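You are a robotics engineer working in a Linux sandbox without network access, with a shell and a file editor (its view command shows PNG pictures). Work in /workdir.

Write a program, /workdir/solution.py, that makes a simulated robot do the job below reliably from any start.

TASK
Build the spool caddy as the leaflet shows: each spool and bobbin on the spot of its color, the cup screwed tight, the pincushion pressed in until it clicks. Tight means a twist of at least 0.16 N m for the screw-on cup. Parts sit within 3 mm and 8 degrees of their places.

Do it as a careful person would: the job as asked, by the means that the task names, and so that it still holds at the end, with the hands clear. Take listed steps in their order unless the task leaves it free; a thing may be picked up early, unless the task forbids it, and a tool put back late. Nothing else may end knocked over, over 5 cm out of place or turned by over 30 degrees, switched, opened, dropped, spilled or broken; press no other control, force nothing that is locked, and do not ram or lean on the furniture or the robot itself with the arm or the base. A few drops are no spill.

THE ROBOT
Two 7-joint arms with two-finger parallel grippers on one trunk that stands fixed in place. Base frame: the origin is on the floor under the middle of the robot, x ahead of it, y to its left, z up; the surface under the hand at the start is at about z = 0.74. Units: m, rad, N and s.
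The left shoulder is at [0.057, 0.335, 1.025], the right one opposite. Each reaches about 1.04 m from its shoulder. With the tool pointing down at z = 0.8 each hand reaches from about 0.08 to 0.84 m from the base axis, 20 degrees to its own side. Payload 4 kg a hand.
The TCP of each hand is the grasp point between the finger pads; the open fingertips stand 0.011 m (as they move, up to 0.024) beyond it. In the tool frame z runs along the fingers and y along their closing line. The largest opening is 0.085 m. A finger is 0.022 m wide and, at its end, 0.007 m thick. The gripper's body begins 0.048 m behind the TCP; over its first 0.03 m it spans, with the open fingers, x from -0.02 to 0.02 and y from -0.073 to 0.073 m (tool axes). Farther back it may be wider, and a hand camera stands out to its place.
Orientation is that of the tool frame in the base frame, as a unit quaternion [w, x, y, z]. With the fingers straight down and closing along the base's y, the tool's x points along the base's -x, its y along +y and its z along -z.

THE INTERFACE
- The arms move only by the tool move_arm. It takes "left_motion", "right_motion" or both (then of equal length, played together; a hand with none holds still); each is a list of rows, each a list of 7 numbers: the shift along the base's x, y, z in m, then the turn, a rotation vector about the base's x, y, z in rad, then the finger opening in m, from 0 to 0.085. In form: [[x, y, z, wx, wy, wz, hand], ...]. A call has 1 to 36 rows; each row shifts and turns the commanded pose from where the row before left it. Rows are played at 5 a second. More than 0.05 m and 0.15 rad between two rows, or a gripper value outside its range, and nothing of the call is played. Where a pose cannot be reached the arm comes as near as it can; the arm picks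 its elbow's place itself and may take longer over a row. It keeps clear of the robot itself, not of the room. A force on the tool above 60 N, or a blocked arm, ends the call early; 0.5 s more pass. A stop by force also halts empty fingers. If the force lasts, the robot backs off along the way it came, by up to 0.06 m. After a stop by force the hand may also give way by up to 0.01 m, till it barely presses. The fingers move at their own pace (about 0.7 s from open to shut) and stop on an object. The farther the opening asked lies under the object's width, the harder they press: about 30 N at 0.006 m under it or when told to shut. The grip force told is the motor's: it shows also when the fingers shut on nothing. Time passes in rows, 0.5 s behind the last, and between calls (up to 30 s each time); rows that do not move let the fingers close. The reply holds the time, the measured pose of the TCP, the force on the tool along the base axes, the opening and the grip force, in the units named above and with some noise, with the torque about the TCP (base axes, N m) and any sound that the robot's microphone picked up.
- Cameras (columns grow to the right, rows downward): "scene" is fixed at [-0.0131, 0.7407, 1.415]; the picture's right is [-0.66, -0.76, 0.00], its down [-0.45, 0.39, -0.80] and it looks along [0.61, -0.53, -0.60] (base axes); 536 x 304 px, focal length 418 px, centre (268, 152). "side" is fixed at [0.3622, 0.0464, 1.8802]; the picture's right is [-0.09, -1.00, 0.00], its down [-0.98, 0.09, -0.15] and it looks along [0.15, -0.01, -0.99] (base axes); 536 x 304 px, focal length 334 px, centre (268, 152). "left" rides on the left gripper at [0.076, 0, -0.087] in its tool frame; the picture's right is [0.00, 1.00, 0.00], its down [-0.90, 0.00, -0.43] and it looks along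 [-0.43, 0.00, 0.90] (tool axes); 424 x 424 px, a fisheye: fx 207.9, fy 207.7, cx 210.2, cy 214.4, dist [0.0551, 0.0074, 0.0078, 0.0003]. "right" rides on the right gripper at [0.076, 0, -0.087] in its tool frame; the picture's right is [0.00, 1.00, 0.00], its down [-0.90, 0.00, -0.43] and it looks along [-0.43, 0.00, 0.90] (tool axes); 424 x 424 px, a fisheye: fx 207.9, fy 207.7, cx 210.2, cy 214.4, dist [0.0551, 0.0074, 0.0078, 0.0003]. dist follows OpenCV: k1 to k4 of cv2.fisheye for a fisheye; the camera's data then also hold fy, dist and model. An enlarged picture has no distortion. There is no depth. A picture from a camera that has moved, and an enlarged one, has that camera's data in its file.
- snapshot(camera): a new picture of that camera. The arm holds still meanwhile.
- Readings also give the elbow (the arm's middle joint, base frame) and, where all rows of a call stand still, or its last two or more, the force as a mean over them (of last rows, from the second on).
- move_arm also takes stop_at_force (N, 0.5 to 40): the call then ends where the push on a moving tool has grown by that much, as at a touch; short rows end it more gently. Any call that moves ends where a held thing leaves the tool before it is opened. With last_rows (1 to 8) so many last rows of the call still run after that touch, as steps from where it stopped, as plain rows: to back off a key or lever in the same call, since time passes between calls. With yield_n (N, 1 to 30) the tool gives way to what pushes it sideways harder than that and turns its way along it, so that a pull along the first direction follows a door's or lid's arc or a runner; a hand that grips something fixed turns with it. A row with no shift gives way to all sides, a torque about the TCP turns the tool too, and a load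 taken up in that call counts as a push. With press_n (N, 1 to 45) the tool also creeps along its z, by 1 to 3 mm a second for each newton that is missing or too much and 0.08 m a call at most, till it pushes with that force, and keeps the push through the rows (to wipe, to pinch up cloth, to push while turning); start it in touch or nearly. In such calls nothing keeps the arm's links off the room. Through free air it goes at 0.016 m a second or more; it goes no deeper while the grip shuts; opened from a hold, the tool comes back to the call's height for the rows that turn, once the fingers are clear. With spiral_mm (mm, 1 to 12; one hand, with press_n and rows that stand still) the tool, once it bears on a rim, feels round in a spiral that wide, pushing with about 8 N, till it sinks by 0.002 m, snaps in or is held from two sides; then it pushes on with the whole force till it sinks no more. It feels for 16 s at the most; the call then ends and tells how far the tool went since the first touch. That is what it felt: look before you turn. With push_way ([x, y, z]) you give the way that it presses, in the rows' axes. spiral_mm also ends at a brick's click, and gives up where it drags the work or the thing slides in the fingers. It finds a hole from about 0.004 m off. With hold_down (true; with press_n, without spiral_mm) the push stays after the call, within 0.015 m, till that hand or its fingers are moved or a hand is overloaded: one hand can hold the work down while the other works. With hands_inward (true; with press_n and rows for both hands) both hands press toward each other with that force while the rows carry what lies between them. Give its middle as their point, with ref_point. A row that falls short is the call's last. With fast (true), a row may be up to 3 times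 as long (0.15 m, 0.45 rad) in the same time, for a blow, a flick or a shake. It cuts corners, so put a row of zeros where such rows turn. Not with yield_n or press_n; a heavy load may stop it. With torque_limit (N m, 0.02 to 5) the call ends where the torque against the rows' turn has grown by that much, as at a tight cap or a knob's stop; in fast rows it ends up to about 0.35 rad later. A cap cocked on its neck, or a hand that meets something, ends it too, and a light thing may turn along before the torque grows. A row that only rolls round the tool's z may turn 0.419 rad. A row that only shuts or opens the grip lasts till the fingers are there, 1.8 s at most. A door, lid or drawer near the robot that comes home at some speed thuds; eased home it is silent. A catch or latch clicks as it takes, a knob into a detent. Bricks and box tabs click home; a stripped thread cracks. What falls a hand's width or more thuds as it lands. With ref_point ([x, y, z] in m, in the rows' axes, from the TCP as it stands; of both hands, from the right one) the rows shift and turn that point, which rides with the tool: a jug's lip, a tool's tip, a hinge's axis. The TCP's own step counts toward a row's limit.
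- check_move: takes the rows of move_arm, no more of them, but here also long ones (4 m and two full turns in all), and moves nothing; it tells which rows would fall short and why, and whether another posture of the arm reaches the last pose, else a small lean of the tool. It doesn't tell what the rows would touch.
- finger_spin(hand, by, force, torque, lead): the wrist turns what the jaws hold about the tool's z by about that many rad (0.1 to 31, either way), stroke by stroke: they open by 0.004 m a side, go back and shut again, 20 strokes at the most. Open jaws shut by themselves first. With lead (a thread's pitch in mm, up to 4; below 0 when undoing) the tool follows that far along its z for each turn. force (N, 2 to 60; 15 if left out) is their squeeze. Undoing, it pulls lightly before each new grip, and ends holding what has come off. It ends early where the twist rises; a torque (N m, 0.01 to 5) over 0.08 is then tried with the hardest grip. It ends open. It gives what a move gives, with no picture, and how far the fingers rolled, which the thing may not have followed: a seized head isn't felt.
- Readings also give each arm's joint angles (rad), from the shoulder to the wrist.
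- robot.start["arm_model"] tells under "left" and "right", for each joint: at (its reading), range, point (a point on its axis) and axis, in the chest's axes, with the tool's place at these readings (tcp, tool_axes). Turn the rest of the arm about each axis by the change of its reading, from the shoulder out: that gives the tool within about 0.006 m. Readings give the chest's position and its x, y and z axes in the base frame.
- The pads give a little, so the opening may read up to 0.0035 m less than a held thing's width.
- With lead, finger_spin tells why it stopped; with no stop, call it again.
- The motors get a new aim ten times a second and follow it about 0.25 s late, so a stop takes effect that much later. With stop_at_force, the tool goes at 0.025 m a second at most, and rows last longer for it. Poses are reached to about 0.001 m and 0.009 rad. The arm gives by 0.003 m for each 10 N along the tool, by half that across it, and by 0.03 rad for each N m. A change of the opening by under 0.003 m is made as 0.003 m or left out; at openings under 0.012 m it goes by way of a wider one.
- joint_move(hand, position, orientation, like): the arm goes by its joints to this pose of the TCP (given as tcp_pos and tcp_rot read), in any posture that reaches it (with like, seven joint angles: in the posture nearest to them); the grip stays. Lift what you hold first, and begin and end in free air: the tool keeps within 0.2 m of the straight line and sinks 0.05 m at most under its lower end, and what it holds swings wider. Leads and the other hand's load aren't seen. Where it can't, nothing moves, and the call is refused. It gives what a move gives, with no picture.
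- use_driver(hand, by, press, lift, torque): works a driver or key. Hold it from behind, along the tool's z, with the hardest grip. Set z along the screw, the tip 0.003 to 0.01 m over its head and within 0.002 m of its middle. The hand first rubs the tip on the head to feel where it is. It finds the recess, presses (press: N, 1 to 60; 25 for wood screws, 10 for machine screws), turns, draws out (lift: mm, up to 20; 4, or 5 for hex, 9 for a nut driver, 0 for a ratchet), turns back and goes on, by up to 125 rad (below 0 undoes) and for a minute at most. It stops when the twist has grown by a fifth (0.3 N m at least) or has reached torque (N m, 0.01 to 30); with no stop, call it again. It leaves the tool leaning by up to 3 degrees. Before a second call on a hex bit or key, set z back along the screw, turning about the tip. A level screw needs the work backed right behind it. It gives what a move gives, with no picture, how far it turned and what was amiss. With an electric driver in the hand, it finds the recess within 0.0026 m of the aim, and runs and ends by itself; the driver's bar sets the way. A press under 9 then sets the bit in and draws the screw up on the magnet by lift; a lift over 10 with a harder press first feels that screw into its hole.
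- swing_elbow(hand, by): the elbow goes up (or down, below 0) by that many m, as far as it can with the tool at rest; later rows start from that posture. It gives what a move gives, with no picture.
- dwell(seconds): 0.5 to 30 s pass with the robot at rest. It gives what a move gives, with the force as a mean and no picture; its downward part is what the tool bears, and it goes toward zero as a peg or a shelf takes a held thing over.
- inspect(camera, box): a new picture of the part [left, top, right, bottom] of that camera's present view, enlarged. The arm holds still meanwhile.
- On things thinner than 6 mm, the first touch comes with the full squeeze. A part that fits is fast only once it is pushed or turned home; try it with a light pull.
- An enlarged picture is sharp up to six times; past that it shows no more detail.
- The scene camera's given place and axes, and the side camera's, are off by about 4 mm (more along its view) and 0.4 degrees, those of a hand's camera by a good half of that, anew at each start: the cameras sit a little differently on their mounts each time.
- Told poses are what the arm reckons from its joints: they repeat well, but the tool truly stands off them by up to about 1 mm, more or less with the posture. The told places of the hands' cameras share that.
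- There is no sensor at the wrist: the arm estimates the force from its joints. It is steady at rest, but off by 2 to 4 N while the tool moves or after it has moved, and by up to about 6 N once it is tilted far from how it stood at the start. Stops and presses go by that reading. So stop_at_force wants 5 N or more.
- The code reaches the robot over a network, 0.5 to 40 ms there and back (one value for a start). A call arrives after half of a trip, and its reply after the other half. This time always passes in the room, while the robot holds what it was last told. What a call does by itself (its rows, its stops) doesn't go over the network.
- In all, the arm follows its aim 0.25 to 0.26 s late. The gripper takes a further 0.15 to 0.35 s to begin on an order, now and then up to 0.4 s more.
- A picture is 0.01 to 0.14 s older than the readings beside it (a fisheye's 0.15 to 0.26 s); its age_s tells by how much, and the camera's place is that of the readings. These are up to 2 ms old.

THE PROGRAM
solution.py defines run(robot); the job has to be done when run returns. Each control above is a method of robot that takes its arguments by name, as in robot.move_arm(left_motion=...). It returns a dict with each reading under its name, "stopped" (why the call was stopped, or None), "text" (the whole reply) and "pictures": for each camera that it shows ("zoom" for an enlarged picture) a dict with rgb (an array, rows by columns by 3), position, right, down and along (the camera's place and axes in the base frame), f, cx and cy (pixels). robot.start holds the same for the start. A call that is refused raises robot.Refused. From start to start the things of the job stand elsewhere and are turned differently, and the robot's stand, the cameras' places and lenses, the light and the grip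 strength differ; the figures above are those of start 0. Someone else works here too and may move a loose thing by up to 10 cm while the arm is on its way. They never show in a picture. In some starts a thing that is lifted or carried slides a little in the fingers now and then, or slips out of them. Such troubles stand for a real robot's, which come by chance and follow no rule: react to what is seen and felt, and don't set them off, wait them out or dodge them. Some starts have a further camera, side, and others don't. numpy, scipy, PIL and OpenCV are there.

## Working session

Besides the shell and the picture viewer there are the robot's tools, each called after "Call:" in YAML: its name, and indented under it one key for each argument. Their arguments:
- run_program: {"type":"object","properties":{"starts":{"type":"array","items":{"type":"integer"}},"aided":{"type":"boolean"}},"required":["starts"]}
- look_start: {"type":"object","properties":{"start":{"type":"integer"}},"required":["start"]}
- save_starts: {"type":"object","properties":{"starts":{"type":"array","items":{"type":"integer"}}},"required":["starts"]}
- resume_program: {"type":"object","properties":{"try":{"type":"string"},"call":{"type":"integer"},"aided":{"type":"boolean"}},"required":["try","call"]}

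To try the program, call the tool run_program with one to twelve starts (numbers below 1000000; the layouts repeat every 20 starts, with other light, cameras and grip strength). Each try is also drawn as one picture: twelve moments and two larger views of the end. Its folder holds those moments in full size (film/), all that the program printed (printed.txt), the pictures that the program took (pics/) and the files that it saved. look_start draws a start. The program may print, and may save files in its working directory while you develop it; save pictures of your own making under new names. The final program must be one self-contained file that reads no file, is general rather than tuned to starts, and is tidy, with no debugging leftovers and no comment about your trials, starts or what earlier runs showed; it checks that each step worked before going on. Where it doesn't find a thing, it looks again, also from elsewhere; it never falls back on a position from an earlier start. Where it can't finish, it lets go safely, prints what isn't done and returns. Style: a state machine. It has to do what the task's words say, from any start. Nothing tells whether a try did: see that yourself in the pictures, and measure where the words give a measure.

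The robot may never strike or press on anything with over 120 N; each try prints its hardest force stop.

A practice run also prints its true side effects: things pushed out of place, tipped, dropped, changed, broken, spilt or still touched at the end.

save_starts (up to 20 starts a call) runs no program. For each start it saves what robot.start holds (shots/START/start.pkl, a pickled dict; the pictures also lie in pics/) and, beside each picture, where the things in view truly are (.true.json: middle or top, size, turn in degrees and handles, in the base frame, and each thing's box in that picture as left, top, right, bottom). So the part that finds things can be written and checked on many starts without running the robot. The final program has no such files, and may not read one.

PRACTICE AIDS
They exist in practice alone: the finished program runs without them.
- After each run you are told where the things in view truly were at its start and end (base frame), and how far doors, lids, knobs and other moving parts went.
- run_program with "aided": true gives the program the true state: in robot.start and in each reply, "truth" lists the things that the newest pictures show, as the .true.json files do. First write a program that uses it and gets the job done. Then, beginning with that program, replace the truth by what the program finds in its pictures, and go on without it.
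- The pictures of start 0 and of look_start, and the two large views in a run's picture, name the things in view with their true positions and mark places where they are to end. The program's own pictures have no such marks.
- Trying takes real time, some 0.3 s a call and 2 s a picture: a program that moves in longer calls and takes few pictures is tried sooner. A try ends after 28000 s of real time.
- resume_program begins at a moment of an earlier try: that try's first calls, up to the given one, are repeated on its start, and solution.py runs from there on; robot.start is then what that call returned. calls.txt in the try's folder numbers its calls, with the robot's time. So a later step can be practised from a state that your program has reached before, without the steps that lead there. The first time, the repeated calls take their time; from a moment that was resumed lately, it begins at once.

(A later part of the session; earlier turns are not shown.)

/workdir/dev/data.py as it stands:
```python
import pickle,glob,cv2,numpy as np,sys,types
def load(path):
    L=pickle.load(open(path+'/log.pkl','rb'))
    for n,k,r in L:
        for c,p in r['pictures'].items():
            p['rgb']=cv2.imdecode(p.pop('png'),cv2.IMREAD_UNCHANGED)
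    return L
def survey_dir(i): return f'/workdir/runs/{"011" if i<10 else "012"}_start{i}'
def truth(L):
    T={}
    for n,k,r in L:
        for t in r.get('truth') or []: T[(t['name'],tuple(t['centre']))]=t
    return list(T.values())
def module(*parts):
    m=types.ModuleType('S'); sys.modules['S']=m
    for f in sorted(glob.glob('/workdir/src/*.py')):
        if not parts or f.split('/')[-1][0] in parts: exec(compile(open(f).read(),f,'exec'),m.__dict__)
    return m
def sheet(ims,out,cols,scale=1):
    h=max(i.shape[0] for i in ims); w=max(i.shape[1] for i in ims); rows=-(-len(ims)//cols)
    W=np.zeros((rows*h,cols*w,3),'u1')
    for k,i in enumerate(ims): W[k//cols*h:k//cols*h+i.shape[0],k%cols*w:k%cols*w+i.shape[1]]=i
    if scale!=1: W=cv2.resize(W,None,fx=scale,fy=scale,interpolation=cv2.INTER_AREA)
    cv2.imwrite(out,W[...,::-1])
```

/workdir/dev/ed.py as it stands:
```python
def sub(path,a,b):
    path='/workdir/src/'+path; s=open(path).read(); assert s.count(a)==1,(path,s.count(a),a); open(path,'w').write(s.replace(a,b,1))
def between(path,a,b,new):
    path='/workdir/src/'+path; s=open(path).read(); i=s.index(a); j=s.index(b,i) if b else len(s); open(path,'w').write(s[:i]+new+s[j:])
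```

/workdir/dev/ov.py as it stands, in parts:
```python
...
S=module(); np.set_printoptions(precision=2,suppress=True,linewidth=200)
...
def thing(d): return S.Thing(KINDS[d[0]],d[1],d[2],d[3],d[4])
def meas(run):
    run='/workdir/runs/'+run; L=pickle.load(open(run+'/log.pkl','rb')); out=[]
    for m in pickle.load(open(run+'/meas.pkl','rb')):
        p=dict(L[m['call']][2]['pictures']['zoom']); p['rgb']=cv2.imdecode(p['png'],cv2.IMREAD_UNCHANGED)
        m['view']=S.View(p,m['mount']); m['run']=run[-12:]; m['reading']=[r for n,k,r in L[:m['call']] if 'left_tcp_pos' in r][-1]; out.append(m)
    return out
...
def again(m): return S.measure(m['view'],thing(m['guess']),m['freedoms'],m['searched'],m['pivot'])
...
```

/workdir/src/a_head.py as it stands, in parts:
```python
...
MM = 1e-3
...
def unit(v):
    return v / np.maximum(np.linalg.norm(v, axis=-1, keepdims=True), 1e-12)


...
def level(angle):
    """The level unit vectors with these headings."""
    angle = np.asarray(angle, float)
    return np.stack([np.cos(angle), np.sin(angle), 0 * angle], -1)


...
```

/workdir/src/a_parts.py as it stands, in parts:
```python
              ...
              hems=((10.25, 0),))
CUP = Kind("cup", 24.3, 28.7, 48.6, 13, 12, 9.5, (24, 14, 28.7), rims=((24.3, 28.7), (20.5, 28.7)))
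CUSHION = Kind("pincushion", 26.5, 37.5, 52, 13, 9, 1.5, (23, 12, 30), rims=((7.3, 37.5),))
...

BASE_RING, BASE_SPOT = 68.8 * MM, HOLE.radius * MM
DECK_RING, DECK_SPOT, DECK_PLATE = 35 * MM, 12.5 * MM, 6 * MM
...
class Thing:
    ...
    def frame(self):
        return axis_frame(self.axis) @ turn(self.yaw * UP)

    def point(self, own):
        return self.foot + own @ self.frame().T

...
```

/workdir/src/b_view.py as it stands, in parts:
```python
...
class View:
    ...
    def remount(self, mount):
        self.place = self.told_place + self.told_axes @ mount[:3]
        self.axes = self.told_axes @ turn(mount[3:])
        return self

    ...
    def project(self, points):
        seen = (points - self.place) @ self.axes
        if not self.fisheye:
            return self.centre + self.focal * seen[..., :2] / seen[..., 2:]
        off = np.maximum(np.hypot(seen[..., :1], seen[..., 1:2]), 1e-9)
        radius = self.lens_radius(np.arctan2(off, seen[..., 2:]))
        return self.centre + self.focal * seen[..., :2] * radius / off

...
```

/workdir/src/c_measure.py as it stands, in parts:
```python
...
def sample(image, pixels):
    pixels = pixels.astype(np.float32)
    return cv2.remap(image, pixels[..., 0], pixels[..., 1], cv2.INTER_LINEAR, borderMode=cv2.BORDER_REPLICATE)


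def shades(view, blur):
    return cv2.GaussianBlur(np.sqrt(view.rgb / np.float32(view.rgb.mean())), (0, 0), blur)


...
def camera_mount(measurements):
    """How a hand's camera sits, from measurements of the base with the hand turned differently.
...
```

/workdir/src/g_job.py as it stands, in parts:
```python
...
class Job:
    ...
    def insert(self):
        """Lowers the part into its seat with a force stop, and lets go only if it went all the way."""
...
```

View /workdir/start0/pics/000_scene.png

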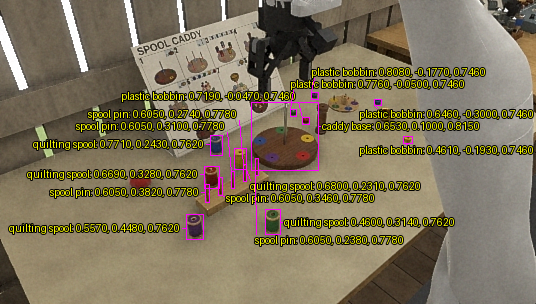

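```bash
cd /workdir && for r in 015_start0 015_start2; do grep -n "^==\|    M \|!!\|    R " runs/$r/log.txt | sed -n '/column/,$p' | cut -c1-170 | head -90; echo; done
```

```text
354:== approach column left
358:    M column q=0.66 d=[0.1, -2.1, -0.6] at=[0.6528, -0.0426, 0.7394] ax=[0.0, 0.0] dyaw=0.000
359:== grip column left
364:== aim column left load z=0.8102
368:    M column q=0.61 d=[0.6, -0.7, 1.0] at=[0.6132, 0.2128, 0.9181] ax=[0.014, -0.021] dyaw=-0.000
370:    M rod q=0.92 d=[0.7, 0.1, -0.0] at=[0.6531, 0.1001, 0.74] ax=[0.0, 0.0] dyaw=0.000
371:== insert column left load z=0.9181
375:    R column dz=[ 0.4769959  -1.99241701  1.02870591]
378:== check column left
381:    M column q=0.73 d=[-0.6, -0.8, -1.9] at=[0.6525, 0.0993, 0.7601] ax=[0.0, 0.0] dyaw=0.000
382:== choose column left
384:== approach deck right
388:    M deck q=0.88 d=[0.3, -2.9, -1.0] at=[0.7123, -0.2107, 0.739] ax=[0.0, 0.0] dyaw=0.013
389:== grip deck right
394:== aim deck right load z=0.8104
398:    M deck q=0.76 d=[-0.6, 0.2, -2.2] at=[0.5622, 0.0956, 0.9148] ax=[-0.0, 0.002] dyaw=-0.009
400:    M rod q=0.94 d=[-0.1, -0.4, -0.1] at=[0.653, 0.0997, 0.7399] ax=[0.0, 0.0] dyaw=0.000
401:== insert deck right load z=0.9148
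405:    R deck dz=[-0.11651393  0.35016595 -0.63287666]
408:== check deck right
411:    M deck q=0.95 d=[0.2, 0.7, -2.0] at=[0.6532, 0.1004, 0.845] ax=[0.0, 0.0] dyaw=-0.003
412:== choose deck right
413:== approach red bobbin right
417:    M red bobbin q=0.94 d=[-0.5, -1.4, -0.3] at=[0.719, -0.0472, 0.7397] ax=[0.0, 0.0] dyaw=0.000
418:== grip red bobbin right
423:== aim red bobbin right load z=0.8103
427:    M red bobbin q=0.89 d=[-1.0, -0.2, -1.8] at=[0.5624, 0.0347, 0.9208] ax=[0.009, 0.005] dyaw=0.000
429:    M deck q=0.95 d=[-0.5, 0.5, -0.9] at=[0.6525, 0.1002, 0.8461] ax=[0.0, 0.0] dyaw=-0.000
430:== insert red bobbin right load z=0.9208
434:    R red bobbin dz=[ 0.74088777  0.08438176 -1.9422149 ]
437:== check red bobbin right
440:    M red bobbin q=0.96 d=[1.4, 0.2, -0.9] at=[0.6256, 0.0799, 0.8521] ax=[0.0, 0.0] dyaw=0.000
441:== choose red bobbin right
443:== approach yellow bobbin left
447:    M yellow bobbin q=0.85 d=[-1.4, -2.8, -0.3] at=[0.4608, -0.1933, 0.7397] ax=[0.0, 0.0] dyaw=0.000
448:== grip yellow bobbin left
453:== aim yellow bobbin left load z=0.8101
457:    M yellow bobbin q=0.90 d=[0.3, 0.4, -1.6] at=[0.5981, 0.1859, 0.9215] ax=[0.006, -0.008] dyaw=-0.000
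459:    M deck q=0.90 d=[0.7, -0.3, -1.4] at=[0.6532, 0.1, 0.8456] ax=[0.0, 0.0] dyaw=-0.008
460:== insert yellow bobbin left load z=0.9215
464:    R yellow bobbin dz=[-0.14767412 -0.33483    -1.676522  ]
467:== check yellow bobbin left
470:    M yellow bobbin q=0.96 d=[-0.6, -0.4, -0.9] at=[0.6632, 0.0662, 0.8521] ax=[0.0, 0.0] dyaw=0.000
471:== choose yellow bobbin left
473:== approach green bobbin right
477:    M green bobbin q=0.90 d=[-1.2, -1.7, -0.3] at=[0.776, -0.0497, 0.7397] ax=[0.0, 0.0] dyaw=0.000
478:== grip green bobbin right
483:== aim green bobbin right load z=0.8087
487:    M green bobbin q=0.88 d=[0.1, 0.3, -1.8] at=[0.5552, 0.0751, 0.9216] ax=[0.0, -0.004] dyaw=0.000
489:    M deck q=0.86 d=[0.4, -0.0, -1.0] at=[0.6537, 0.0999, 0.846] ax=[0.0, 0.0] dyaw=-0.013
490:== insert green bobbin right load z=0.9216
494:    R green bobbin dz=[-0.2289833   0.71343863 -1.84508328]
497:== check green bobbin right
500:    M green bobbin q=0.93 d=[-0.1, 0.9, -0.8] at=[0.6885, 0.1001, 0.8522] ax=[0.0, 0.0] dyaw=0.000
501:== choose green bobbin right
502:== approach blue bobbin right
506:    M blue bobbin q=0.98 d=[-0.7, -1.5, -0.2] at=[0.6453, -0.3008, 0.7398] ax=[0.0, 0.0] dyaw=0.000
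507:== grip blue bobbin right
512:== aim blue bobbin right load z=0.8102
516:    M blue bobbin q=0.89 d=[-0.1, 0.3, -2.1] at=[0.6425, 0.0011, 0.9206] ax=[-0.005, -0.005] dyaw=-0.000
518:    M deck q=0.86 d=[-0.3, 0.4, -1.0] at=[0.6533, 0.1003, 0.846] ax=[0.0, 0.0] dyaw=0.008
519:== insert blue bobbin right load z=0.9206
523:    R blue bobbin dz=[-0.50660862  0.14089556 -1.99354117]
526:== check blue bobbin right
529:    M blue bobbin q=0.97 d=[-0.6, -0.2, -0.8] at=[0.664, 0.1333, 0.8522] ax=[0.0, 0.0] dyaw=0.000
530:== choose blue bobbin right
531:== approach purple bobbin right
535:    M purple bobbin q=0.89 d=[0.5, -0.7, -0.2] at=[0.8085, -0.177, 0.7398] ax=[0.0, 0.0] dyaw=0.000
536:== grip purple bobbin right
541:== aim purple bobbin right load z=0.8103
545:    M purple bobbin q=0.89 d=[0.6, 0.1, -1.4] at=[0.5824, 0.1328, 0.9213] ax=[-0.007, 0.006] dyaw=0.000
547:    M deck q=0.75 d=[0.7, -0.2, -0.6] at=[0.6541, 0.1001, 0.8464] ax=[0.0, 0.0] dyaw=0.007
548:== insert purple bobbin right load z=0.9213
552:    R purple bobbin dz=[-0.39796854  0.13770237 -1.51347821]
555:== check purple bobbin right
558:    M purple bobbin q=0.91 d=[-0.0, -0.1, -1.1] at=[0.6259, 0.1208, 0.8519] ax=[0.0, 0.0] dyaw=0.000
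559:== choose purple bobbin right
561:== approach cup left
565:    M cup q=0.51 d=[-0.4, -3.1, -0.2] at=[0.5684, -0.2356, 0.7398] ax=[0.0, 0.0] dyaw=0.000
566:== grip cup left
571:== aim cup left load z=0.8103
575:    M cup q=0.68 d=[-0.3, 0.8, -1.9] at=[0.591, 0.2039, 0.945] ax=[0.014, -0.016] dyaw=-0.000
577:    M rod q=0.95 d=[-0.2, 0.4, -0.1] at=[0.6528, 0.1001, 0.7399] ax=[0.0, 0.0] dyaw=0.000
578:== insert cup left load z=0.9450
582:    R cup dz=[0.13558745 0.37415948 8.07795422]
585:== check cup left
588:    M cup q=0.70 d=[0.9, -1.2, -1.8] at=[0.6537, 0.0988, 0.8847] ax=[0.0, 0.0] dyaw=0.000
589:== screw cup left
592:    M cup q=0.65 d=[0.9, -1.0, -0.2] at=[0.6536, 0.0991, 0.8863] ax=[0.0, 0.0] dyaw=0.000
612:    M cup q=0.66 d=[-0.0, -0.7, 1.8] at=[0.6528, 0.0994, 0.8788] ax=[0.0, 0.0] dyaw=0.000

333:== approach column right
337:    M column q=0.57 d=[3.7, -1.6, -0.6] at=[0.4397, -0.3496, 0.7394] ax=[0.0, 0.0] dyaw=0.000
338:== grip column right
343:== aim column right load z=0.8101
347:    M column q=0.67 d=[-0.2, 1.4, -3.0] at=[0.6277, -0.0254, 0.9139] ax=[0.001, 0.003] dyaw=0.000
349:    M rod q=0.97 d=[-1.2, -0.9, -0.2] at=[0.6243, -0.0425, 0.7398] ax=[0.0, 0.0] dyaw=0.000
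350:== insert column right load z=0.9139
354:    R column dz=[ 0.1655939   0.75578023 -1.42573408]
357:== check column right
360:    M column q=0.73 d=[0.1, 0.6, -1.5] at=[0.6244, -0.0418, 0.7605] ax=[0.0, 0.0] dyaw=0.000
361:== choose column right
362:== approach deck right
366:    M deck q=0.86 d=[4.1, -1.9, -1.1] at=[0.6478, -0.2427, 0.7389] ax=[0.0, 0.0] dyaw=0.033
367:== grip deck right
372:== aim deck right load z=0.8113
376:    M deck q=0.70 d=[0.0, 0.4, -1.5] at=[0.5118, -0.0834, 0.9154] ax=[0.001, -0.006] dyaw=-0.003
378:    M rod q=0.93 d=[-0.4, 0.4, -0.1] at=[0.6239, -0.0421, 0.7399] ax=[0.0, 0.0] dyaw=0.000
379:== insert deck right load z=0.9154
383:    R deck dz=[-0.11034677  0.25233347 -1.25852621]
386:== check deck right
389:    M deck q=0.93 d=[-0.4, 0.2, -1.8] at=[0.6235, -0.0418, 0.8452] ax=[0.0, 0.0] dyaw=-0.008
390:== choose deck right
391:== approach red bobbin right
395:    M red bobbin q=0.87 d=[4.1, -0.1, -0.3] at=[0.6876, -0.4261, 0.7397] ax=[0.0, 0.0] dyaw=0.000
396:== grip red bobbin right
401:== aim red bobbin right load z=0.8110
405:    M red bobbin q=0.90 d=[-0.4, -0.2, -1.5] at=[0.5927, -0.0601, 0.9212] ax=[0.008, 0.001] dyaw=0.000
407:    M deck q=0.92 d=[-0.1, 0.2, -1.3] at=[0.6238, -0.0419, 0.8457] ax=[0.0, 0.0] dyaw=-0.001
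408:== insert red bobbin right load z=0.9212
412:    R red bobbin dz=[ 0.09747304  0.15457281 -1.94510588]
415:== check red bobbin right
418:    M red bobbin q=1.00 d=[0.1, 0.3, -0.8] at=[0.5937, -0.0594, 0.8522] ax=[0.0, 0.0] dyaw=0.000
419:== choose red bobbin right
420:== approach yellow bobbin right
424:    M yellow bobbin q=0.85 d=[4.5, -1.4, -0.3] at=[0.4683, 0.0616, 0.7397] ax=[0.0, 0.0] dyaw=0.000
425:== grip yellow bobbin right
430:== aim yellow bobbin right load z=0.8109
434:    M yellow bobbin q=0.80 d=[0.2, -1.1, -2.5] at=[0.6311, -0.0771, 0.92] ax=[-0.009, 0.021] dyaw=0.000
436:    M deck q=0.92 d=[0.2, -0.3, -1.1] at=[0.6239, -0.0423, 0.8459] ax=[0.0, 0.0] dyaw=-0.020
437:== insert yellow bobbin right load z=0.9200
441:    R yellow bobbin dz=[ 0.00464995 -0.24286019 -2.19654722]
444:== check yellow bobbin right
447:    M yellow bobbin q=0.98 d=[-0.5, 0.9, -1.0] at=[0.6304, -0.0757, 0.852] ax=[0.0, 0.0] dyaw=0.000
448:== choose yellow bobbin right
449:== approach green bobbin right
453:    M green bobbin q=0.89 d=[4.0, 0.1, -0.3] at=[0.7205, -0.3734, 0.7397] ax=[0.0, 0.0] dyaw=0.000
454:== grip green bobbin right
459:== aim green bobbin right load z=0.8107
463:    M green bobbin q=0.91 d=[-0.4, 0.4, -1.4] at=[0.5238, -0.0566, 0.9211] ax=[0.007, -0.0] dyaw=0.000
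465:    M deck q=0.90 d=[0.4, 0.8, -1.2] at=[0.6243, -0.0415, 0.8458] ax=[0.0, 0.0] dyaw=-0.009
466:== insert green bobbin right load z=0.9211
470:    R green bobbin dz=[ 0.05377912  0.1937731  -1.55751403]
473:== check green bobbin right
476:    M green bobbin q=0.98 d=[-0.3, -0.0, -1.2] at=[0.6588, -0.0458, 0.8518] ax=[0.0, 0.0] dyaw=0.000
477:== choose green bobbin right
478:== approach blue bobbin right
482:    M blue bobbin q=0.90 d=[4.6, -2.4, -0.4] at=[0.4586, -0.0572, 0.7396] ax=[0.0, 0.0] dyaw=0.000
483:== grip blue bobbin right
488:== aim blue bobbin right load z=0.8101
492:    M blue bobbin q=0.85 d=[0.2, 0.2, -0.7] at=[0.6389, -0.0103, 0.922] ax=[0.001, -0.001] dyaw=-0.000
494:    M deck q=0.79 d=[-0.1, -0.3, -1.0] at=[0.6242, -0.0417, 0.846] ax=[0.0, 0.0] dyaw=-0.001
495:== insert blue bobbin right load z=0.9220
499:    R blue bobbin dz=[-0.51142138  0.37764593 -1.30311906]
502:== check blue bobbin right
505:    M blue bobbin q=0.96 d=[-0.7, 0.6, -1.4] at=[0.6383, -0.0094, 0.8516] ax=[0.0, 0.0] dyaw=0.000
506:== choose blue bobbin right
508:== approach purple bobbin left
512:    M purple bobbin q=0.84 d=[5.0, -1.9, -0.2] at=[0.4432, -0.1504, 0.7398] ax=[0.0, 0.0] dyaw=0.000
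513:== grip purple bobbin left
518:== aim purple bobbin left load z=0.8104
522:    M purple bobbin q=0.86 d=[-0.9, 0.3, -1.7] at=[0.5978, -0.0175, 0.9217] ax=[-0.0, -0.004] dyaw=0.000
524:    M deck q=0.84 d=[1.2, 0.9, -0.9] at=[0.6254, -0.0408, 0.8461] ax=[0.0, 0.0] dyaw=0.012
525:== insert purple bobbin left load z=0.9217
529:    R purple bobbin dz=[ 0.67674792  0.24854343 -1.63127747]
532:== check purple bobbin left
535:    M purple bobbin q=0.93 d=[0.9, -0.0, -1.2] at=[0.6005, -0.0173, 0.8518] ax=[0.0, 0.0] dyaw=0.000
536:== choose purple bobbin left
538:== approach cup right
542:    M cup q=0.72 d=[3.7, -1.2, -0.5] at=[0.6422, -0.3522, 0.7395] ax=[0.0, 0.0] dyaw=0.000
543:== grip cup right
548:== aim cup right load z=0.8105
552:    M cup q=0.66 d=[-1.3, -0.0, -2.2] at=[0.6074, -0.0415, 0.9445] ax=[0.005, 0.002] dyaw=-0.000
554:    M rod q=0.97 d=[0.9, -0.6, -0.1] at=[0.6249, -0.0427, 0.7399] ax=[0.0, 0.0] dyaw=0.000
555:== insert cup right load z=0.9445
559:    R cup dz=[0.17268501 0.02250303 7.86979311]
562:== check cup right
565:    M cup q=0.81 d=[0.3, 0.4, -3.2] at=[0.6252, -0.0423, 0.8833] ax=[0.0, 0.0] dyaw=0.000
566:!! check (cup): it does not sit in its place
567:== recover cup right
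569:== survey cup right
```

```bash
cd /workdir && python3 dev/ov.py cup 6 015_start0 015_start2
```

```text
(no output)
```

```bash
cd /workdir && cat > tmp/t1.py <<'E'
import sys,pickle; sys.path.insert(0,'/workdir/dev')
from data import *
for run in ('015_start0','015_start2'):
    L=pickle.load(open('runs/'+run+'/log.pkl','rb'))
    seen={}
    for i,(n,k,r) in enumerate(L):
        for t in r.get('truth') or []:
            key=(t['name'],tuple(t['centre']))
            if key not in seen:
                seen[key]=1
                if t['centre'][2]>0.79 or not any(s in t['name'] for s in('spool','bobbin')) : 
                    if 'pin' not in t['name'] or 'cushion' in t['name']: print(run,i,{a:b for a,b in t.items() if a!='box'})
E
python3 tmp/t1.py | cut -c1-220 | grep -v "quilting\|plastic" | head -70; python3 tmp/t1.py | grep plastic | cut -c1-200 | head -12
```

```text
015_start0 0 {'name': 'caddy base', 'centre': [0.653, 0.1, 0.815], 'size': [0.18, 0.18, 0.149], 'yaw': -90.0, 'tilt': 0, 'foot_top_z': [0.74, 0.889]}
015_start0 569 {'name': 'caddy base', 'centre': [0.654, 0.1, 0.815], 'size': [0.18, 0.18, 0.149], 'yaw': -90.0, 'tilt': 0, 'foot_top_z': [0.74, 0.889]}
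015_start2 0 {'name': 'caddy base', 'centre': [0.625, -0.043, 0.815], 'size': [0.18, 0.18, 0.149], 'yaw': -94.0, 'tilt': 0, 'foot_top_z': [0.74, 0.889]}
015_start2 348 {'name': 'turned column', 'centre': [0.625, -0.043, 0.804], 'size': [0.034, 0.034, 0.085], 'yaw': 134.0, 'tilt': 0, 'foot_top_z': [0.762, 0.847]}
015_start0 270 {'name': 'plastic bobbin', 'centre': [0.718, -0.046, 0.816], 'size': [0.021, 0.021, 0.012], 'yaw': 178.0, 'tilt': 0, 'foot_top_z': [0.811, 0.822]}
015_start0 271 {'name': 'plastic bobbin', 'centre': [0.563, 0.035, 0.928], 'size': [0.021, 0.021, 0.012], 'yaw': 157.0, 'tilt': 0, 'foot_top_z': [0.922, 0.934]}
015_start0 275 {'name': 'plastic bobbin', 'centre': [0.625, 0.08, 0.901], 'size': [0.021, 0.021, 0.012], 'yaw': 157.0, 'tilt': 1, 'foot_top_z': [0.895, 0.907]}
015_start0 276 {'name': 'plastic bobbin', 'centre': [0.624, 0.08, 0.881], 'size': [0.021, 0.021, 0.012], 'yaw': 157.0, 'tilt': 1, 'foot_top_z': [0.875, 0.887]}
015_start0 277 {'name': 'plastic bobbin', 'centre': [0.626, 0.08, 0.859], 'size': [0.021, 0.021, 0.012], 'yaw': 157.0, 'tilt': 1, 'foot_top_z': [0.853, 0.865]}
015_start0 289 {'name': 'plastic bobbin', 'centre': [0.461, -0.192, 0.816], 'size': [0.021, 0.021, 0.012], 'yaw': -154.0, 'tilt': 0, 'foot_top_z': [0.81, 0.822]}
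015_start0 290 {'name': 'plastic bobbin', 'centre': [0.598, 0.186, 0.929], 'size': [0.021, 0.021, 0.012], 'yaw': -111.0, 'tilt': 0, 'foot_top_z': [0.923, 0.935]}
015_start0 294 {'name': 'plastic bobbin', 'centre': [0.663, 0.066, 0.901], 'size': [0.021, 0.021, 0.012], 'yaw': -111.0, 'tilt': 0, 'foot_top_z': [0.895, 0.907]}
015_start0 295 {'name': 'plastic bobbin', 'centre': [0.664, 0.067, 0.882], 'size': [0.021, 0.021, 0.012], 'yaw': -111.0, 'tilt': 0, 'foot_top_z': [0.876, 0.888]}
015_start0 296 {'name': 'plastic bobbin', 'centre': [0.625, 0.081, 0.859], 'size': [0.021, 0.021, 0.012], 'yaw': 156.0, 'tilt': 0, 'foot_top_z': [0.853, 0.865]}
015_start0 296 {'name': 'plastic bobbin', 'centre': [0.663, 0.066, 0.859], 'size': [0.021, 0.021, 0.012], 'yaw': -111.0, 'tilt': 0, 'foot_top_z': [0.853, 0.865]}
015_start0 308 {'name': 'plastic bobbin', 'centre': [0.776, -0.049, 0.815], 'size': [0.021, 0.021, 0.012], 'yaw': -43.0, 'tilt': 0, 'foot_top_z': [0.809, 0.82]}
```

View /workdir/tmp/a.png

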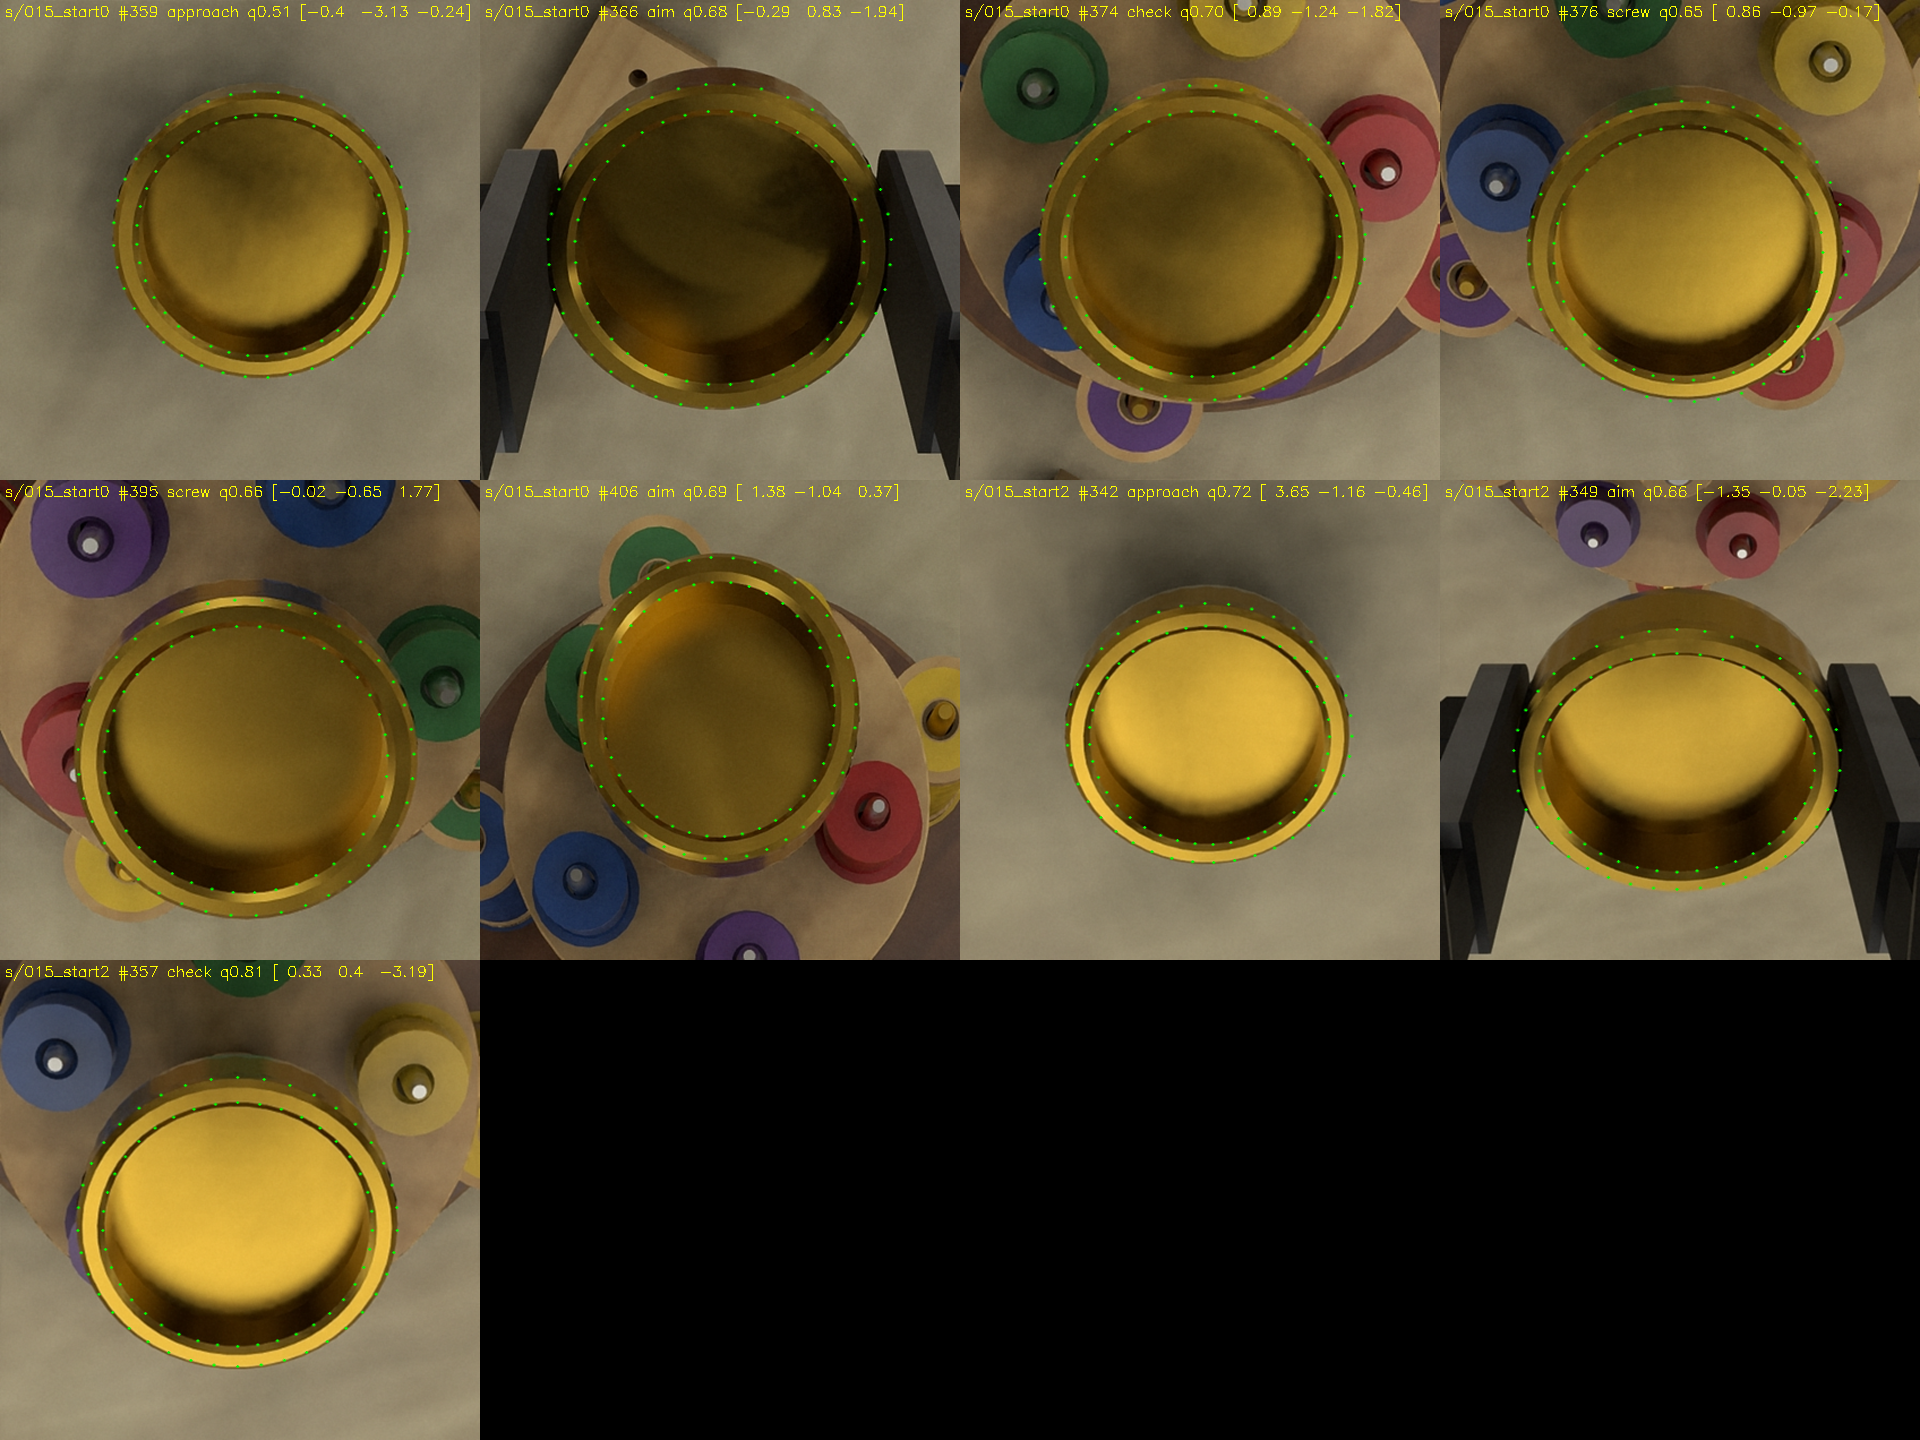

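```bash
cd /workdir && grep -h "mounts" runs/015*/log.txt; grep -h "M base" runs/015*/log.txt; python3 - <<'E'
import sys,pickle; sys.path.insert(0,'/workdir/dev')
import numpy as np
for run in ('015_start0','015_start2'):
    L=pickle.load(open('runs/'+run+'/log.pkl','rb'))
    P={}
    for i,(n,k,r) in enumerate(L):
        for t in r.get('truth') or []:
            P.setdefault(t['name'],{})[tuple(t['centre'])]=t
    b=np.array(list(P['caddy base'])[0])
    print(list(P))
    for nm in ('spool pin','quilting spool'):
        print(nm,[(round(np.linalg.norm((np.array(c)-b)[:2])*1000,1),t['foot_top_z'],t['tilt']) for c,t in P[nm].items() if t['foot_top_z'][0]<0.765 and np.linalg.norm((np.array(c)-b)[:2])<0.08])
    print([ (k,type(v)) for k,v in L[20][2].items()][:40])
E
```

```text
   mounts [[-1.4, -0.6, -2.3, -5.7, 1.0, 0.8], [-0.5, -0.1, 1.4, -0.7, 2.3, -1.4]] [0.65260879 0.09989458 0.74      ] -3.1361323673018062
   mounts [[-3.2, -3.1, 2.4, -1.3, 0.9, 1.3], [-1.1, -2.1, 9.7, 0.7, -0.3, -0.1]] [0.67202716 0.13930232 0.74      ] 3.1223996286729023
   mounts [[0.6, -1.3, -3.8, 2.3, 0.4, 0.3], [-1.5, -2.6, 2.1, 3.3, 2.1, 1.0]] [ 0.62539428 -0.04126105  0.74      ] 3.068631618746975
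    M base q=1.00 d=[-0.3, -4.7, 1.5] at=[0.6533, 0.0987, 0.7415] ax=[0.0, 0.0] dyaw=-0.018
    M base q=0.99 d=[-0.4, -3.8, 1.4] at=[0.6531, 0.0997, 0.7414] ax=[0.0, 0.0] dyaw=-0.019
    M base q=1.00 d=[-1.3, -4.0, 0.9] at=[0.6523, 0.0994, 0.7409] ax=[0.0, 0.0] dyaw=-0.019
    M base q=1.00 d=[-1.2, 0.4, -2.4] at=[0.6515, 0.0998, 0.7376] ax=[0.0, 0.0] dyaw=-0.001
    M base q=0.98 d=[-0.3, -0.6, -2.2] at=[0.6524, 0.0988, 0.7378] ax=[0.0, 0.0] dyaw=-0.003
    M base q=1.00 d=[1.0, 0.9, -2.3] at=[0.6537, 0.1003, 0.7377] ax=[0.0, 0.0] dyaw=-0.003
    M base q=0.99 d=[1.0, -1.6, 9.3] at=[0.671, 0.1379, 0.7493] ax=[0.0, 0.0] dyaw=-0.011
    M base q=0.94 d=[0.6, -0.8, 9.0] at=[0.6706, 0.1386, 0.749] ax=[0.0, 0.0] dyaw=-0.012
    M base q=0.98 d=[0.7, 2.9, 9.4] at=[0.6707, 0.1424, 0.7494] ax=[0.0, 0.0] dyaw=-0.012
    M base q=0.99 d=[-0.7, 1.6, 3.6] at=[0.67, 0.1416, 0.7436] ax=[0.0, 0.0] dyaw=-0.005
    M base q=0.98 d=[-0.9, -3.1, 2.9] at=[0.6697, 0.1369, 0.7429] ax=[0.0, 0.0] dyaw=-0.007
    M base q=0.97 d=[3.7, -2.7, 3.2] at=[0.6744, 0.1374, 0.7432] ax=[0.0, 0.0] dyaw=-0.007
    M base q=0.99 d=[1.5, -2.6, 3.4] at=[0.6221, -0.0401, 0.7434] ax=[0.0, 0.0] dyaw=-0.018
    M base q=0.99 d=[1.5, -6.4, 3.0] at=[0.622, -0.044, 0.743] ax=[0.0, 0.0] dyaw=-0.018
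    M base q=0.96 d=[5.3, -6.7, 3.0] at=[0.6258, -0.0442, 0.743] ax=[0.0, 0.0] dyaw=-0.018
    M base q=0.99 d=[4.1, 3.9, -2.7] at=[0.628, -0.0383, 0.7373] ax=[0.0, 0.0] dyaw=-0.001
    M base q=0.99 d=[-0.6, 3.0, -3.0] at=[0.6233, -0.0393, 0.737] ax=[0.0, 0.0] dyaw=-0.003
    M base q=0.98 d=[-1.5, -1.5, -2.3] at=[0.6225, -0.0437, 0.7377] ax=[0.0, 0.0] dyaw=-0.002
['caddy base', 'spool pin', 'quilting spool', 'plastic bobbin']
spool pin [(np.float64(69.0), [0.748, 0.812], 0), (np.float64(68.0), [0.748, 0.812], 1), (np.float64(69.3), [0.748, 0.812], 0), (np.float64(69.4), [0.748, 0.812], 0), (np.float64(68.6), [0.748, 0.812], 0), (np.float64(69.4), [0.748, 0.812], 0), (np.float64(68.6), [0.748, 0.812], 0), (np.float64(68.3), [0.748, 0.812], 3), (np.float64(68.0), [0.748, 0.812], 0)]
quilting spool [(np.float64(70.0), [0.762, 0.806], 0), (np.float64(69.0), [0.762, 0.806], 0), (np.float64(68.3), [0.762, 0.806], 0), (np.float64(68.8), [0.762, 0.806], 0), (np.float64(69.2), [0.762, 0.806], 0), (np.float64(68.6), [0.762, 0.806], 0), (np.float64(69.6), [0.762, 0.806], 0), (np.float64(69.6), [0.762, 0.806], 0), (np.float64(68.6), [0.762, 0.806], 0), (np.float64(70.2), [0.762, 0.806], 0), (np.float64(69.4), [0.762, 0.806], 0)]
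[('stopped', <class 'NoneType'>), ('text', <class 'str'>), ('time', <class 'float'>), ('left_tcp_pos', <class 'list'>), ('left_tcp_rot', <class 'list'>), ('left_contact_force', <class 'list'>), ('left_mean force', <class 'list'>), ('left_wrist_torque', <class 'list'>), ('left_opening', <class 'float'>), ('left_grip_force', <class 'float'>), ('left_joint angles', <class 'list'>), ('left_elbow', <class 'list'>), ('right_tcp_pos', <class 'list'>), ('right_tcp_rot', <class 'list'>), ('right_contact_force', <class 'list'>), ('right_mean force', <class 'list'>), ('right_wrist_torque', <class 'list'>), ('right_opening', <class 'float'>), ('right_grip_force', <class 'float'>), ('right_joint angles', <class 'list'>), ('right_elbow', <class 'list'>), ("right joints allow a turn about the tool's z of", <class 'list'>), ('chest position', <class 'list'>), ('chest axes', <class 'list'>), ('truth', <class 'list'>), ('pictures', <class 'dict'>)]
['caddy base', 'spool pin', 'quilting spool', 'plastic bobbin', 'turned column']
spool pin [(np.float64(68.2), [0.748, 0.812], 0), (np.float64(68.2), [0.748, 0.812], 1), (np.float64(69.7), [0.749, 0.813], 0), (np.float64(69.7), [0.748, 0.812], 0), (np.float64(70.0), [0.749, 0.813], 1), (np.float64(70.5), [0.748, 0.812], 1), (np.float64(69.6), [0.748, 0.812], 0), (np.float64(68.9), [0.748, 0.812], 0), (np.float64(69.3), [0.748, 0.812], 1), (np.float64(68.1), [0.748, 0.812], 1), (np.float64(69.6), [0.748, 0.812], 2), (np.float64(69.9), [0.748, 0.812], 0)]
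quilting spool [(np.float64(69.3), [0.762, 0.806], 0), (np.float64(67.2), [0.762, 0.806], 0), (np.float64(68.2), [0.762, 0.806], 0), (np.float64(68.1), [0.762, 0.806], 0), (np.float64(68.3), [0.762, 0.807], 1), (np.float64(69.1), [0.762, 0.806], 0), (np.float64(69.6), [0.762, 0.806], 0)]
[('stopped', <class 'NoneType'>), ('text', <class 'str'>), ('time', <class 'float'>), ('left_tcp_pos', <class 'list'>), ('left_tcp_rot', <class 'list'>), ('left_contact_force', <class 'list'>), ('left_mean force', <class 'list'>), ('left_wrist_torque', <class 'list'>), ('left_opening', <class 'float'>), ('left_grip_force', <class 'float'>), ('left_joint angles', <class 'list'>), ('left_elbow', <class 'list'>), ('right_tcp_pos', <class 'list'>), ('right_tcp_rot', <class 'list'>), ('right_contact_force', <class 'list'>), ('right_mean force', <class 'list'>), ('right_wrist_torque', <class 'list'>), ('right_opening', <class 'float'>), ('right_grip_force', <class 'float'>), ('right_joint angles', <class 'list'>), ('right_elbow', <class 'list'>), ("right joints allow a turn about the tool's z of", <class 'list'>), ('chest position', <class 'list'>), ('chest axes', <class 'list'>), ('truth', <class 'list'>), ('pictures', <class 'dict'>)]
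```

```bash
cd /workdir && python3 - <<'E'
import sys; sys.path.insert(0,'dev')
from ed import *
sub('a_parts.py','68.8 * MM','69 * MM')
sub('a_parts.py','rims=((24.3, 28.7), (20.5, 28.7))','rims=((23.3, 28.7), (21.2, 28.7))')
E
cat > dev/bias.py <<'E'
# re-calibrates on logged runs and prints the height bias of each kind
import sys; sys.path.insert(0,'/workdir/dev')
from ov import *
from collections import defaultdict
def recal(ms):
    for h in ('left','right'):
        c=[m for m in ms if m['state']=='calibrate' and m['hand']==h][-3:]
        r=[]
        for m in c: m['view'].remount(np.zeros(6)); r.append(again(m))
        mount,_=S.camera_mount(r)
        for m in ms:
            if m['hand']==h: m['view'].remount(mount)
if __name__=='__main__':
  B=defaultdict(list)
  for run in sys.argv[1:]:
    ms=meas(run); recal(ms)
    for m in ms:
        if m['state']=='calibrate': continue
        held=m['pivot'] is not None and m['guess'][0]!='pin' or (m['guess'][0]=='pin' and m['state']=='aim' and m['guess'][2][2]>0.77)
        if not held:
            F=m['freedoms']; 
            for f in F:
                if f[2] and not f[:2].any(): f[2]=0.002
        r=again(m); z=r.thing.foot[2]-m['guess'][2][2]
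        if held:
            ts=[t for t in m['reading'].get('truth') or [] if np.linalg.norm(np.array(t['centre'][:2])-r.thing.foot[:2])<0.005 and abs(t['foot_top_z'][0]-r.thing.foot[2])<0.01]
            if ts: B[m['guess'][0],'held-true'].append((r.thing.foot[2]-ts[0]['foot_top_z'][0],r.quality))
        B[m['guess'][0],'held' if held else m['state']].append((z,r.quality))
  for k in sorted(B):
    a=np.array(B[k]); print(k,len(a),'z %.1f +- %.1f'%(a[:,0].mean()*1e3,a[:,0].std()*1e3),'q %.2f min %.2f'%(a[:,1].mean(),a[:,1].min()),np.round(a[:12,0]*1e3,1))
E
python3 dev/bias.py 015_start0 015_start1 015_start2
```

```text
('bobbin', 'approach') 10 z -0.8 +- 0.3 q 0.92 min 0.83 [-1.2 -0.9 -1.1 -0.9 -0.9 -0.7 -0.3 -0.8 -0.4 -0.6]
('bobbin', 'check') 10 z -0.4 +- 0.2 q 0.95 min 0.89 [-0.3 -0.3 -0.2 -0.2 -0.6 -0.1 -0.3 -0.7 -0.8 -0.7]
('bobbin', 'held') 10 z -0.9 +- 0.5 q 0.88 min 0.81 [-1.  -1.4 -0.9 -1.2 -0.6 -0.7 -1.7 -0.5  0.  -0.9]
('bobbin', 'held-true') 10 z -0.9 +- 0.6 q 0.88 min 0.81 [-0.3 -1.3 -0.6 -1.5 -0.9 -1.  -2.2 -1.  -0.3 -0.5]
('column', 'approach') 2 z -1.1 +- 0.1 q 0.71 min 0.65 [-1.2 -1. ]
('column', 'check') 2 z -1.1 +- 0.2 q 0.72 min 0.72 [-1.2 -0.9]
('column', 'held') 2 z 0.7 +- 1.2 q 0.62 min 0.62 [ 1.9 -0.5]
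('cup', 'aim') 24 z -0.2 +- 0.3 q 0.58 min 0.53 [-0.3 -0.   0.1 -1.4 -0.3  0.1 -0.3 -0.4 -0.5 -0.2  0.3 -0. ]
('cup', 'approach') 2 z 0.8 +- 0.2 q 0.99 min 0.99 [1.  0.7]
('cup', 'check') 2 z -1.1 +- 0.1 q 0.95 min 0.90 [-1.2 -1. ]
('cup', 'held') 2 z 1.1 +- 0.8 q 0.82 min 0.68 [1.9 0.4]
('cup', 'screw') 2 z -0.0 +- 0.7 q 0.78 min 0.56 [-0.7  0.7]
('deck', 'aim') 10 z -0.8 +- 0.2 q 0.88 min 0.77 [-0.6 -1.3 -0.8 -0.9 -0.7 -0.8 -0.6 -1.1 -0.6 -0.7]
('deck', 'approach') 2 z -0.9 +- 0.0 q 0.89 min 0.87 [-0.9 -0.9]
('deck', 'check') 2 z -1.1 +- 0.1 q 0.94 min 0.93 [-1.2 -0.9]
('deck', 'held') 2 z -1.0 +- 0.4 q 0.74 min 0.71 [-1.3 -0.6]
('hole', 'aim') 14 z 0.2 +- 0.4 q 0.99 min 0.90 [ 0.   0.2 -0.3 -0.3 -0.  -0.6 -0.2  0.   0.1  0.4  0.5  0.3]
('pin', 'aim') 10 z -0.9 +- 0.5 q 0.77 min 0.58 [-0.9 -1.2 -1.8 -1.  -1.1 -0.7 -0.6  0.4 -1.3 -1.1]
('pin', 'approach') 15 z -1.5 +- 0.4 q 0.69 min 0.61 [-0.9 -0.9 -1.2 -1.  -1.6 -1.5 -1.4 -2.4 -1.8 -1.7 -1.9 -1.5]
('pin', 'check') 13 z -0.8 +- 0.8 q 0.78 min 0.69 [ 0.3 -0.8 -1.4 -1.4 -0.7 -1.9 -0.8  0.  -1.6 -1.  -0.9  1. ]
('pin', 'held') 14 z -0.6 +- 1.4 q 0.66 min 0.41 [-0.7 -0.4 -0.9 -0.4  0.2  2.9 -0.3 -3.7 -0.2 -0.6 -0.1 -1.4]
('pin', 'held-true') 14 z -0.6 +- 1.3 q 0.66 min 0.41 [-0.9 -0.7 -0.4 -0.6  0.6  2.6 -0.3 -3.7  0.1 -0.6 -0.4 -1.2]
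('pincushion', 'approach') 1 z 2.8 +- 0.0 q 0.68 min 0.68 [2.8]
('pincushion', 'held') 24 z 0.8 +- 0.6 q 0.86 min 0.72 [ 2.7  1.3 -0.4  1.1  1.   0.8  0.6  0.7  0.6  0.7  0.8  1.7]
('rod', 'aim') 6 z -0.6 +- 0.5 q 0.95 min 0.93 [-0.2 -0.1 -1.3 -1.3 -0.4 -0.6]
('spool', 'approach') 10 z 1.8 +- 0.2 q 0.93 min 0.90 [1.4 1.7 1.6 1.6 1.6 2.2 2.  2.1 2.  2. ]
('spool', 'check') 10 z 1.7 +- 0.5 q 0.87 min 0.84 [1.5 1.4 0.8 2.2 1.3 1.5 2.2 2.3 2.2 1.8]
('spool', 'held') 10 z 0.2 +- 0.9 q 0.80 min 0.67 [ 0.6  0.1 -1.7  0.7  0.5  0.9 -0.9  1.1  0.8 -0.5]
('spool', 'held-true') 10 z 0.4 +- 0.9 q 0.80 min 0.67 [ 0.3  0.4 -0.2  1.2  1.1  0.6 -1.1  1.5  1.  -1.1]
```

```bash
cd /workdir && cat > dev/prof.py <<'E'
# (radius,height) edge maps of a kind, averaged over logged measurements
import sys; sys.path.insert(0,'/workdir/dev')
from bias import *
def collect(runs):
    out=[]
    for run in runs:
        ms=meas(run); recal(ms)
        out+=[m for m in ms if m['state']!='calibrate']
    return out
def emap(ms,R,H,half):
    acc=np.zeros((len(H),len(R)))
    for m in ms:
        t=again(m).thing; v=m['view']
        if m['pivot'] is None: t.foot[2]=m['guess'][2][2]
        im=S.shades(v,1.0); gx,gy=cv2.Sobel(im,cv2.CV_32F,1,0)/8,cv2.Sobel(im,cv2.CV_32F,0,1)/8
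        eye=(v.place-t.foot)@t.frame(); f=np.arctan2(eye[1],eye[0])
        a=f+{'near':np.linspace(-1.2,1.2,30),'far':np.pi+np.linspace(-1.2,1.2,30),'all':np.linspace(0,6.2,50)}[half]
        for i,h in enumerate(H):
            P=R[:,None,None]*1e-3*S.level(a)+h*1e-3*S.UP
            px=v.project(t.point(P)); n=S.unit(v.project(t.point(P+1e-4*S.level(a+np.pi/2)))-px)[...,::-1]*[1,-1]
            g=np.linalg.norm(S.sample(gx,px)*n[...,:1]+S.sample(gy,px)*n[...,1:],axis=-1)
            acc[i]+=np.minimum(g,0.03).mean(1)
    return acc/len(ms)
if __name__=='__main__':
    ms=collect(['015_start0','015_start2']); ims=[]
    for kind,states,r0,r1,h0,h1 in [('cup','approach,check,screw',16,27,8,33),('column','approach,check',2,20,65,90),('column','approach,check',8,20,-3,22),('spool','approach,check',2,18,30,48),('pincushion','approach,aim',2,30,15,42),('bobbin','approach,check',1,13,-3,15)]:
        sel=[m for m in ms if m['guess'][0]==kind and m['state'] in states.split(',')][:8]
        R=np.arange(r0,r1,0.1); H=np.arange(h1,h0,-0.25)
        for half in ('all','near'):
            a=emap(sel,R,H,half); im=cv2.resize((np.clip(a/0.028,0,1)*255).astype('u1'),(460,460),interpolation=cv2.INTER_LINEAR); im=cv2.applyColorMap(im,cv2.COLORMAP_VIRIDIS)[...,::-1].copy()
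            for r in range(r0,r1,2): x=int((r-r0+.05)/(r1-r0)*460); cv2.line(im,(x,445),(x,460),(255,255,255)); cv2.putText(im,str(r),(x+2,456),0,0.35,(255,255,255))
            for h in range(h1,h0,-2): y=int((h1-h+.12)/(h1-h0)*460); cv2.line(im,(0,y),(8,y),(255,255,255)); cv2.putText(im,str(h),(10,y+4),0,0.35,(255,255,255))
            cv2.putText(im,f'{kind} {half} {len(sel)}',(200,14),0,0.5,(255,80,80)); ims.append(im)
    sheet(ims,'/workdir/tmp/a.png',4)
E
python3 dev/prof.py
```

```text
(no output)
```

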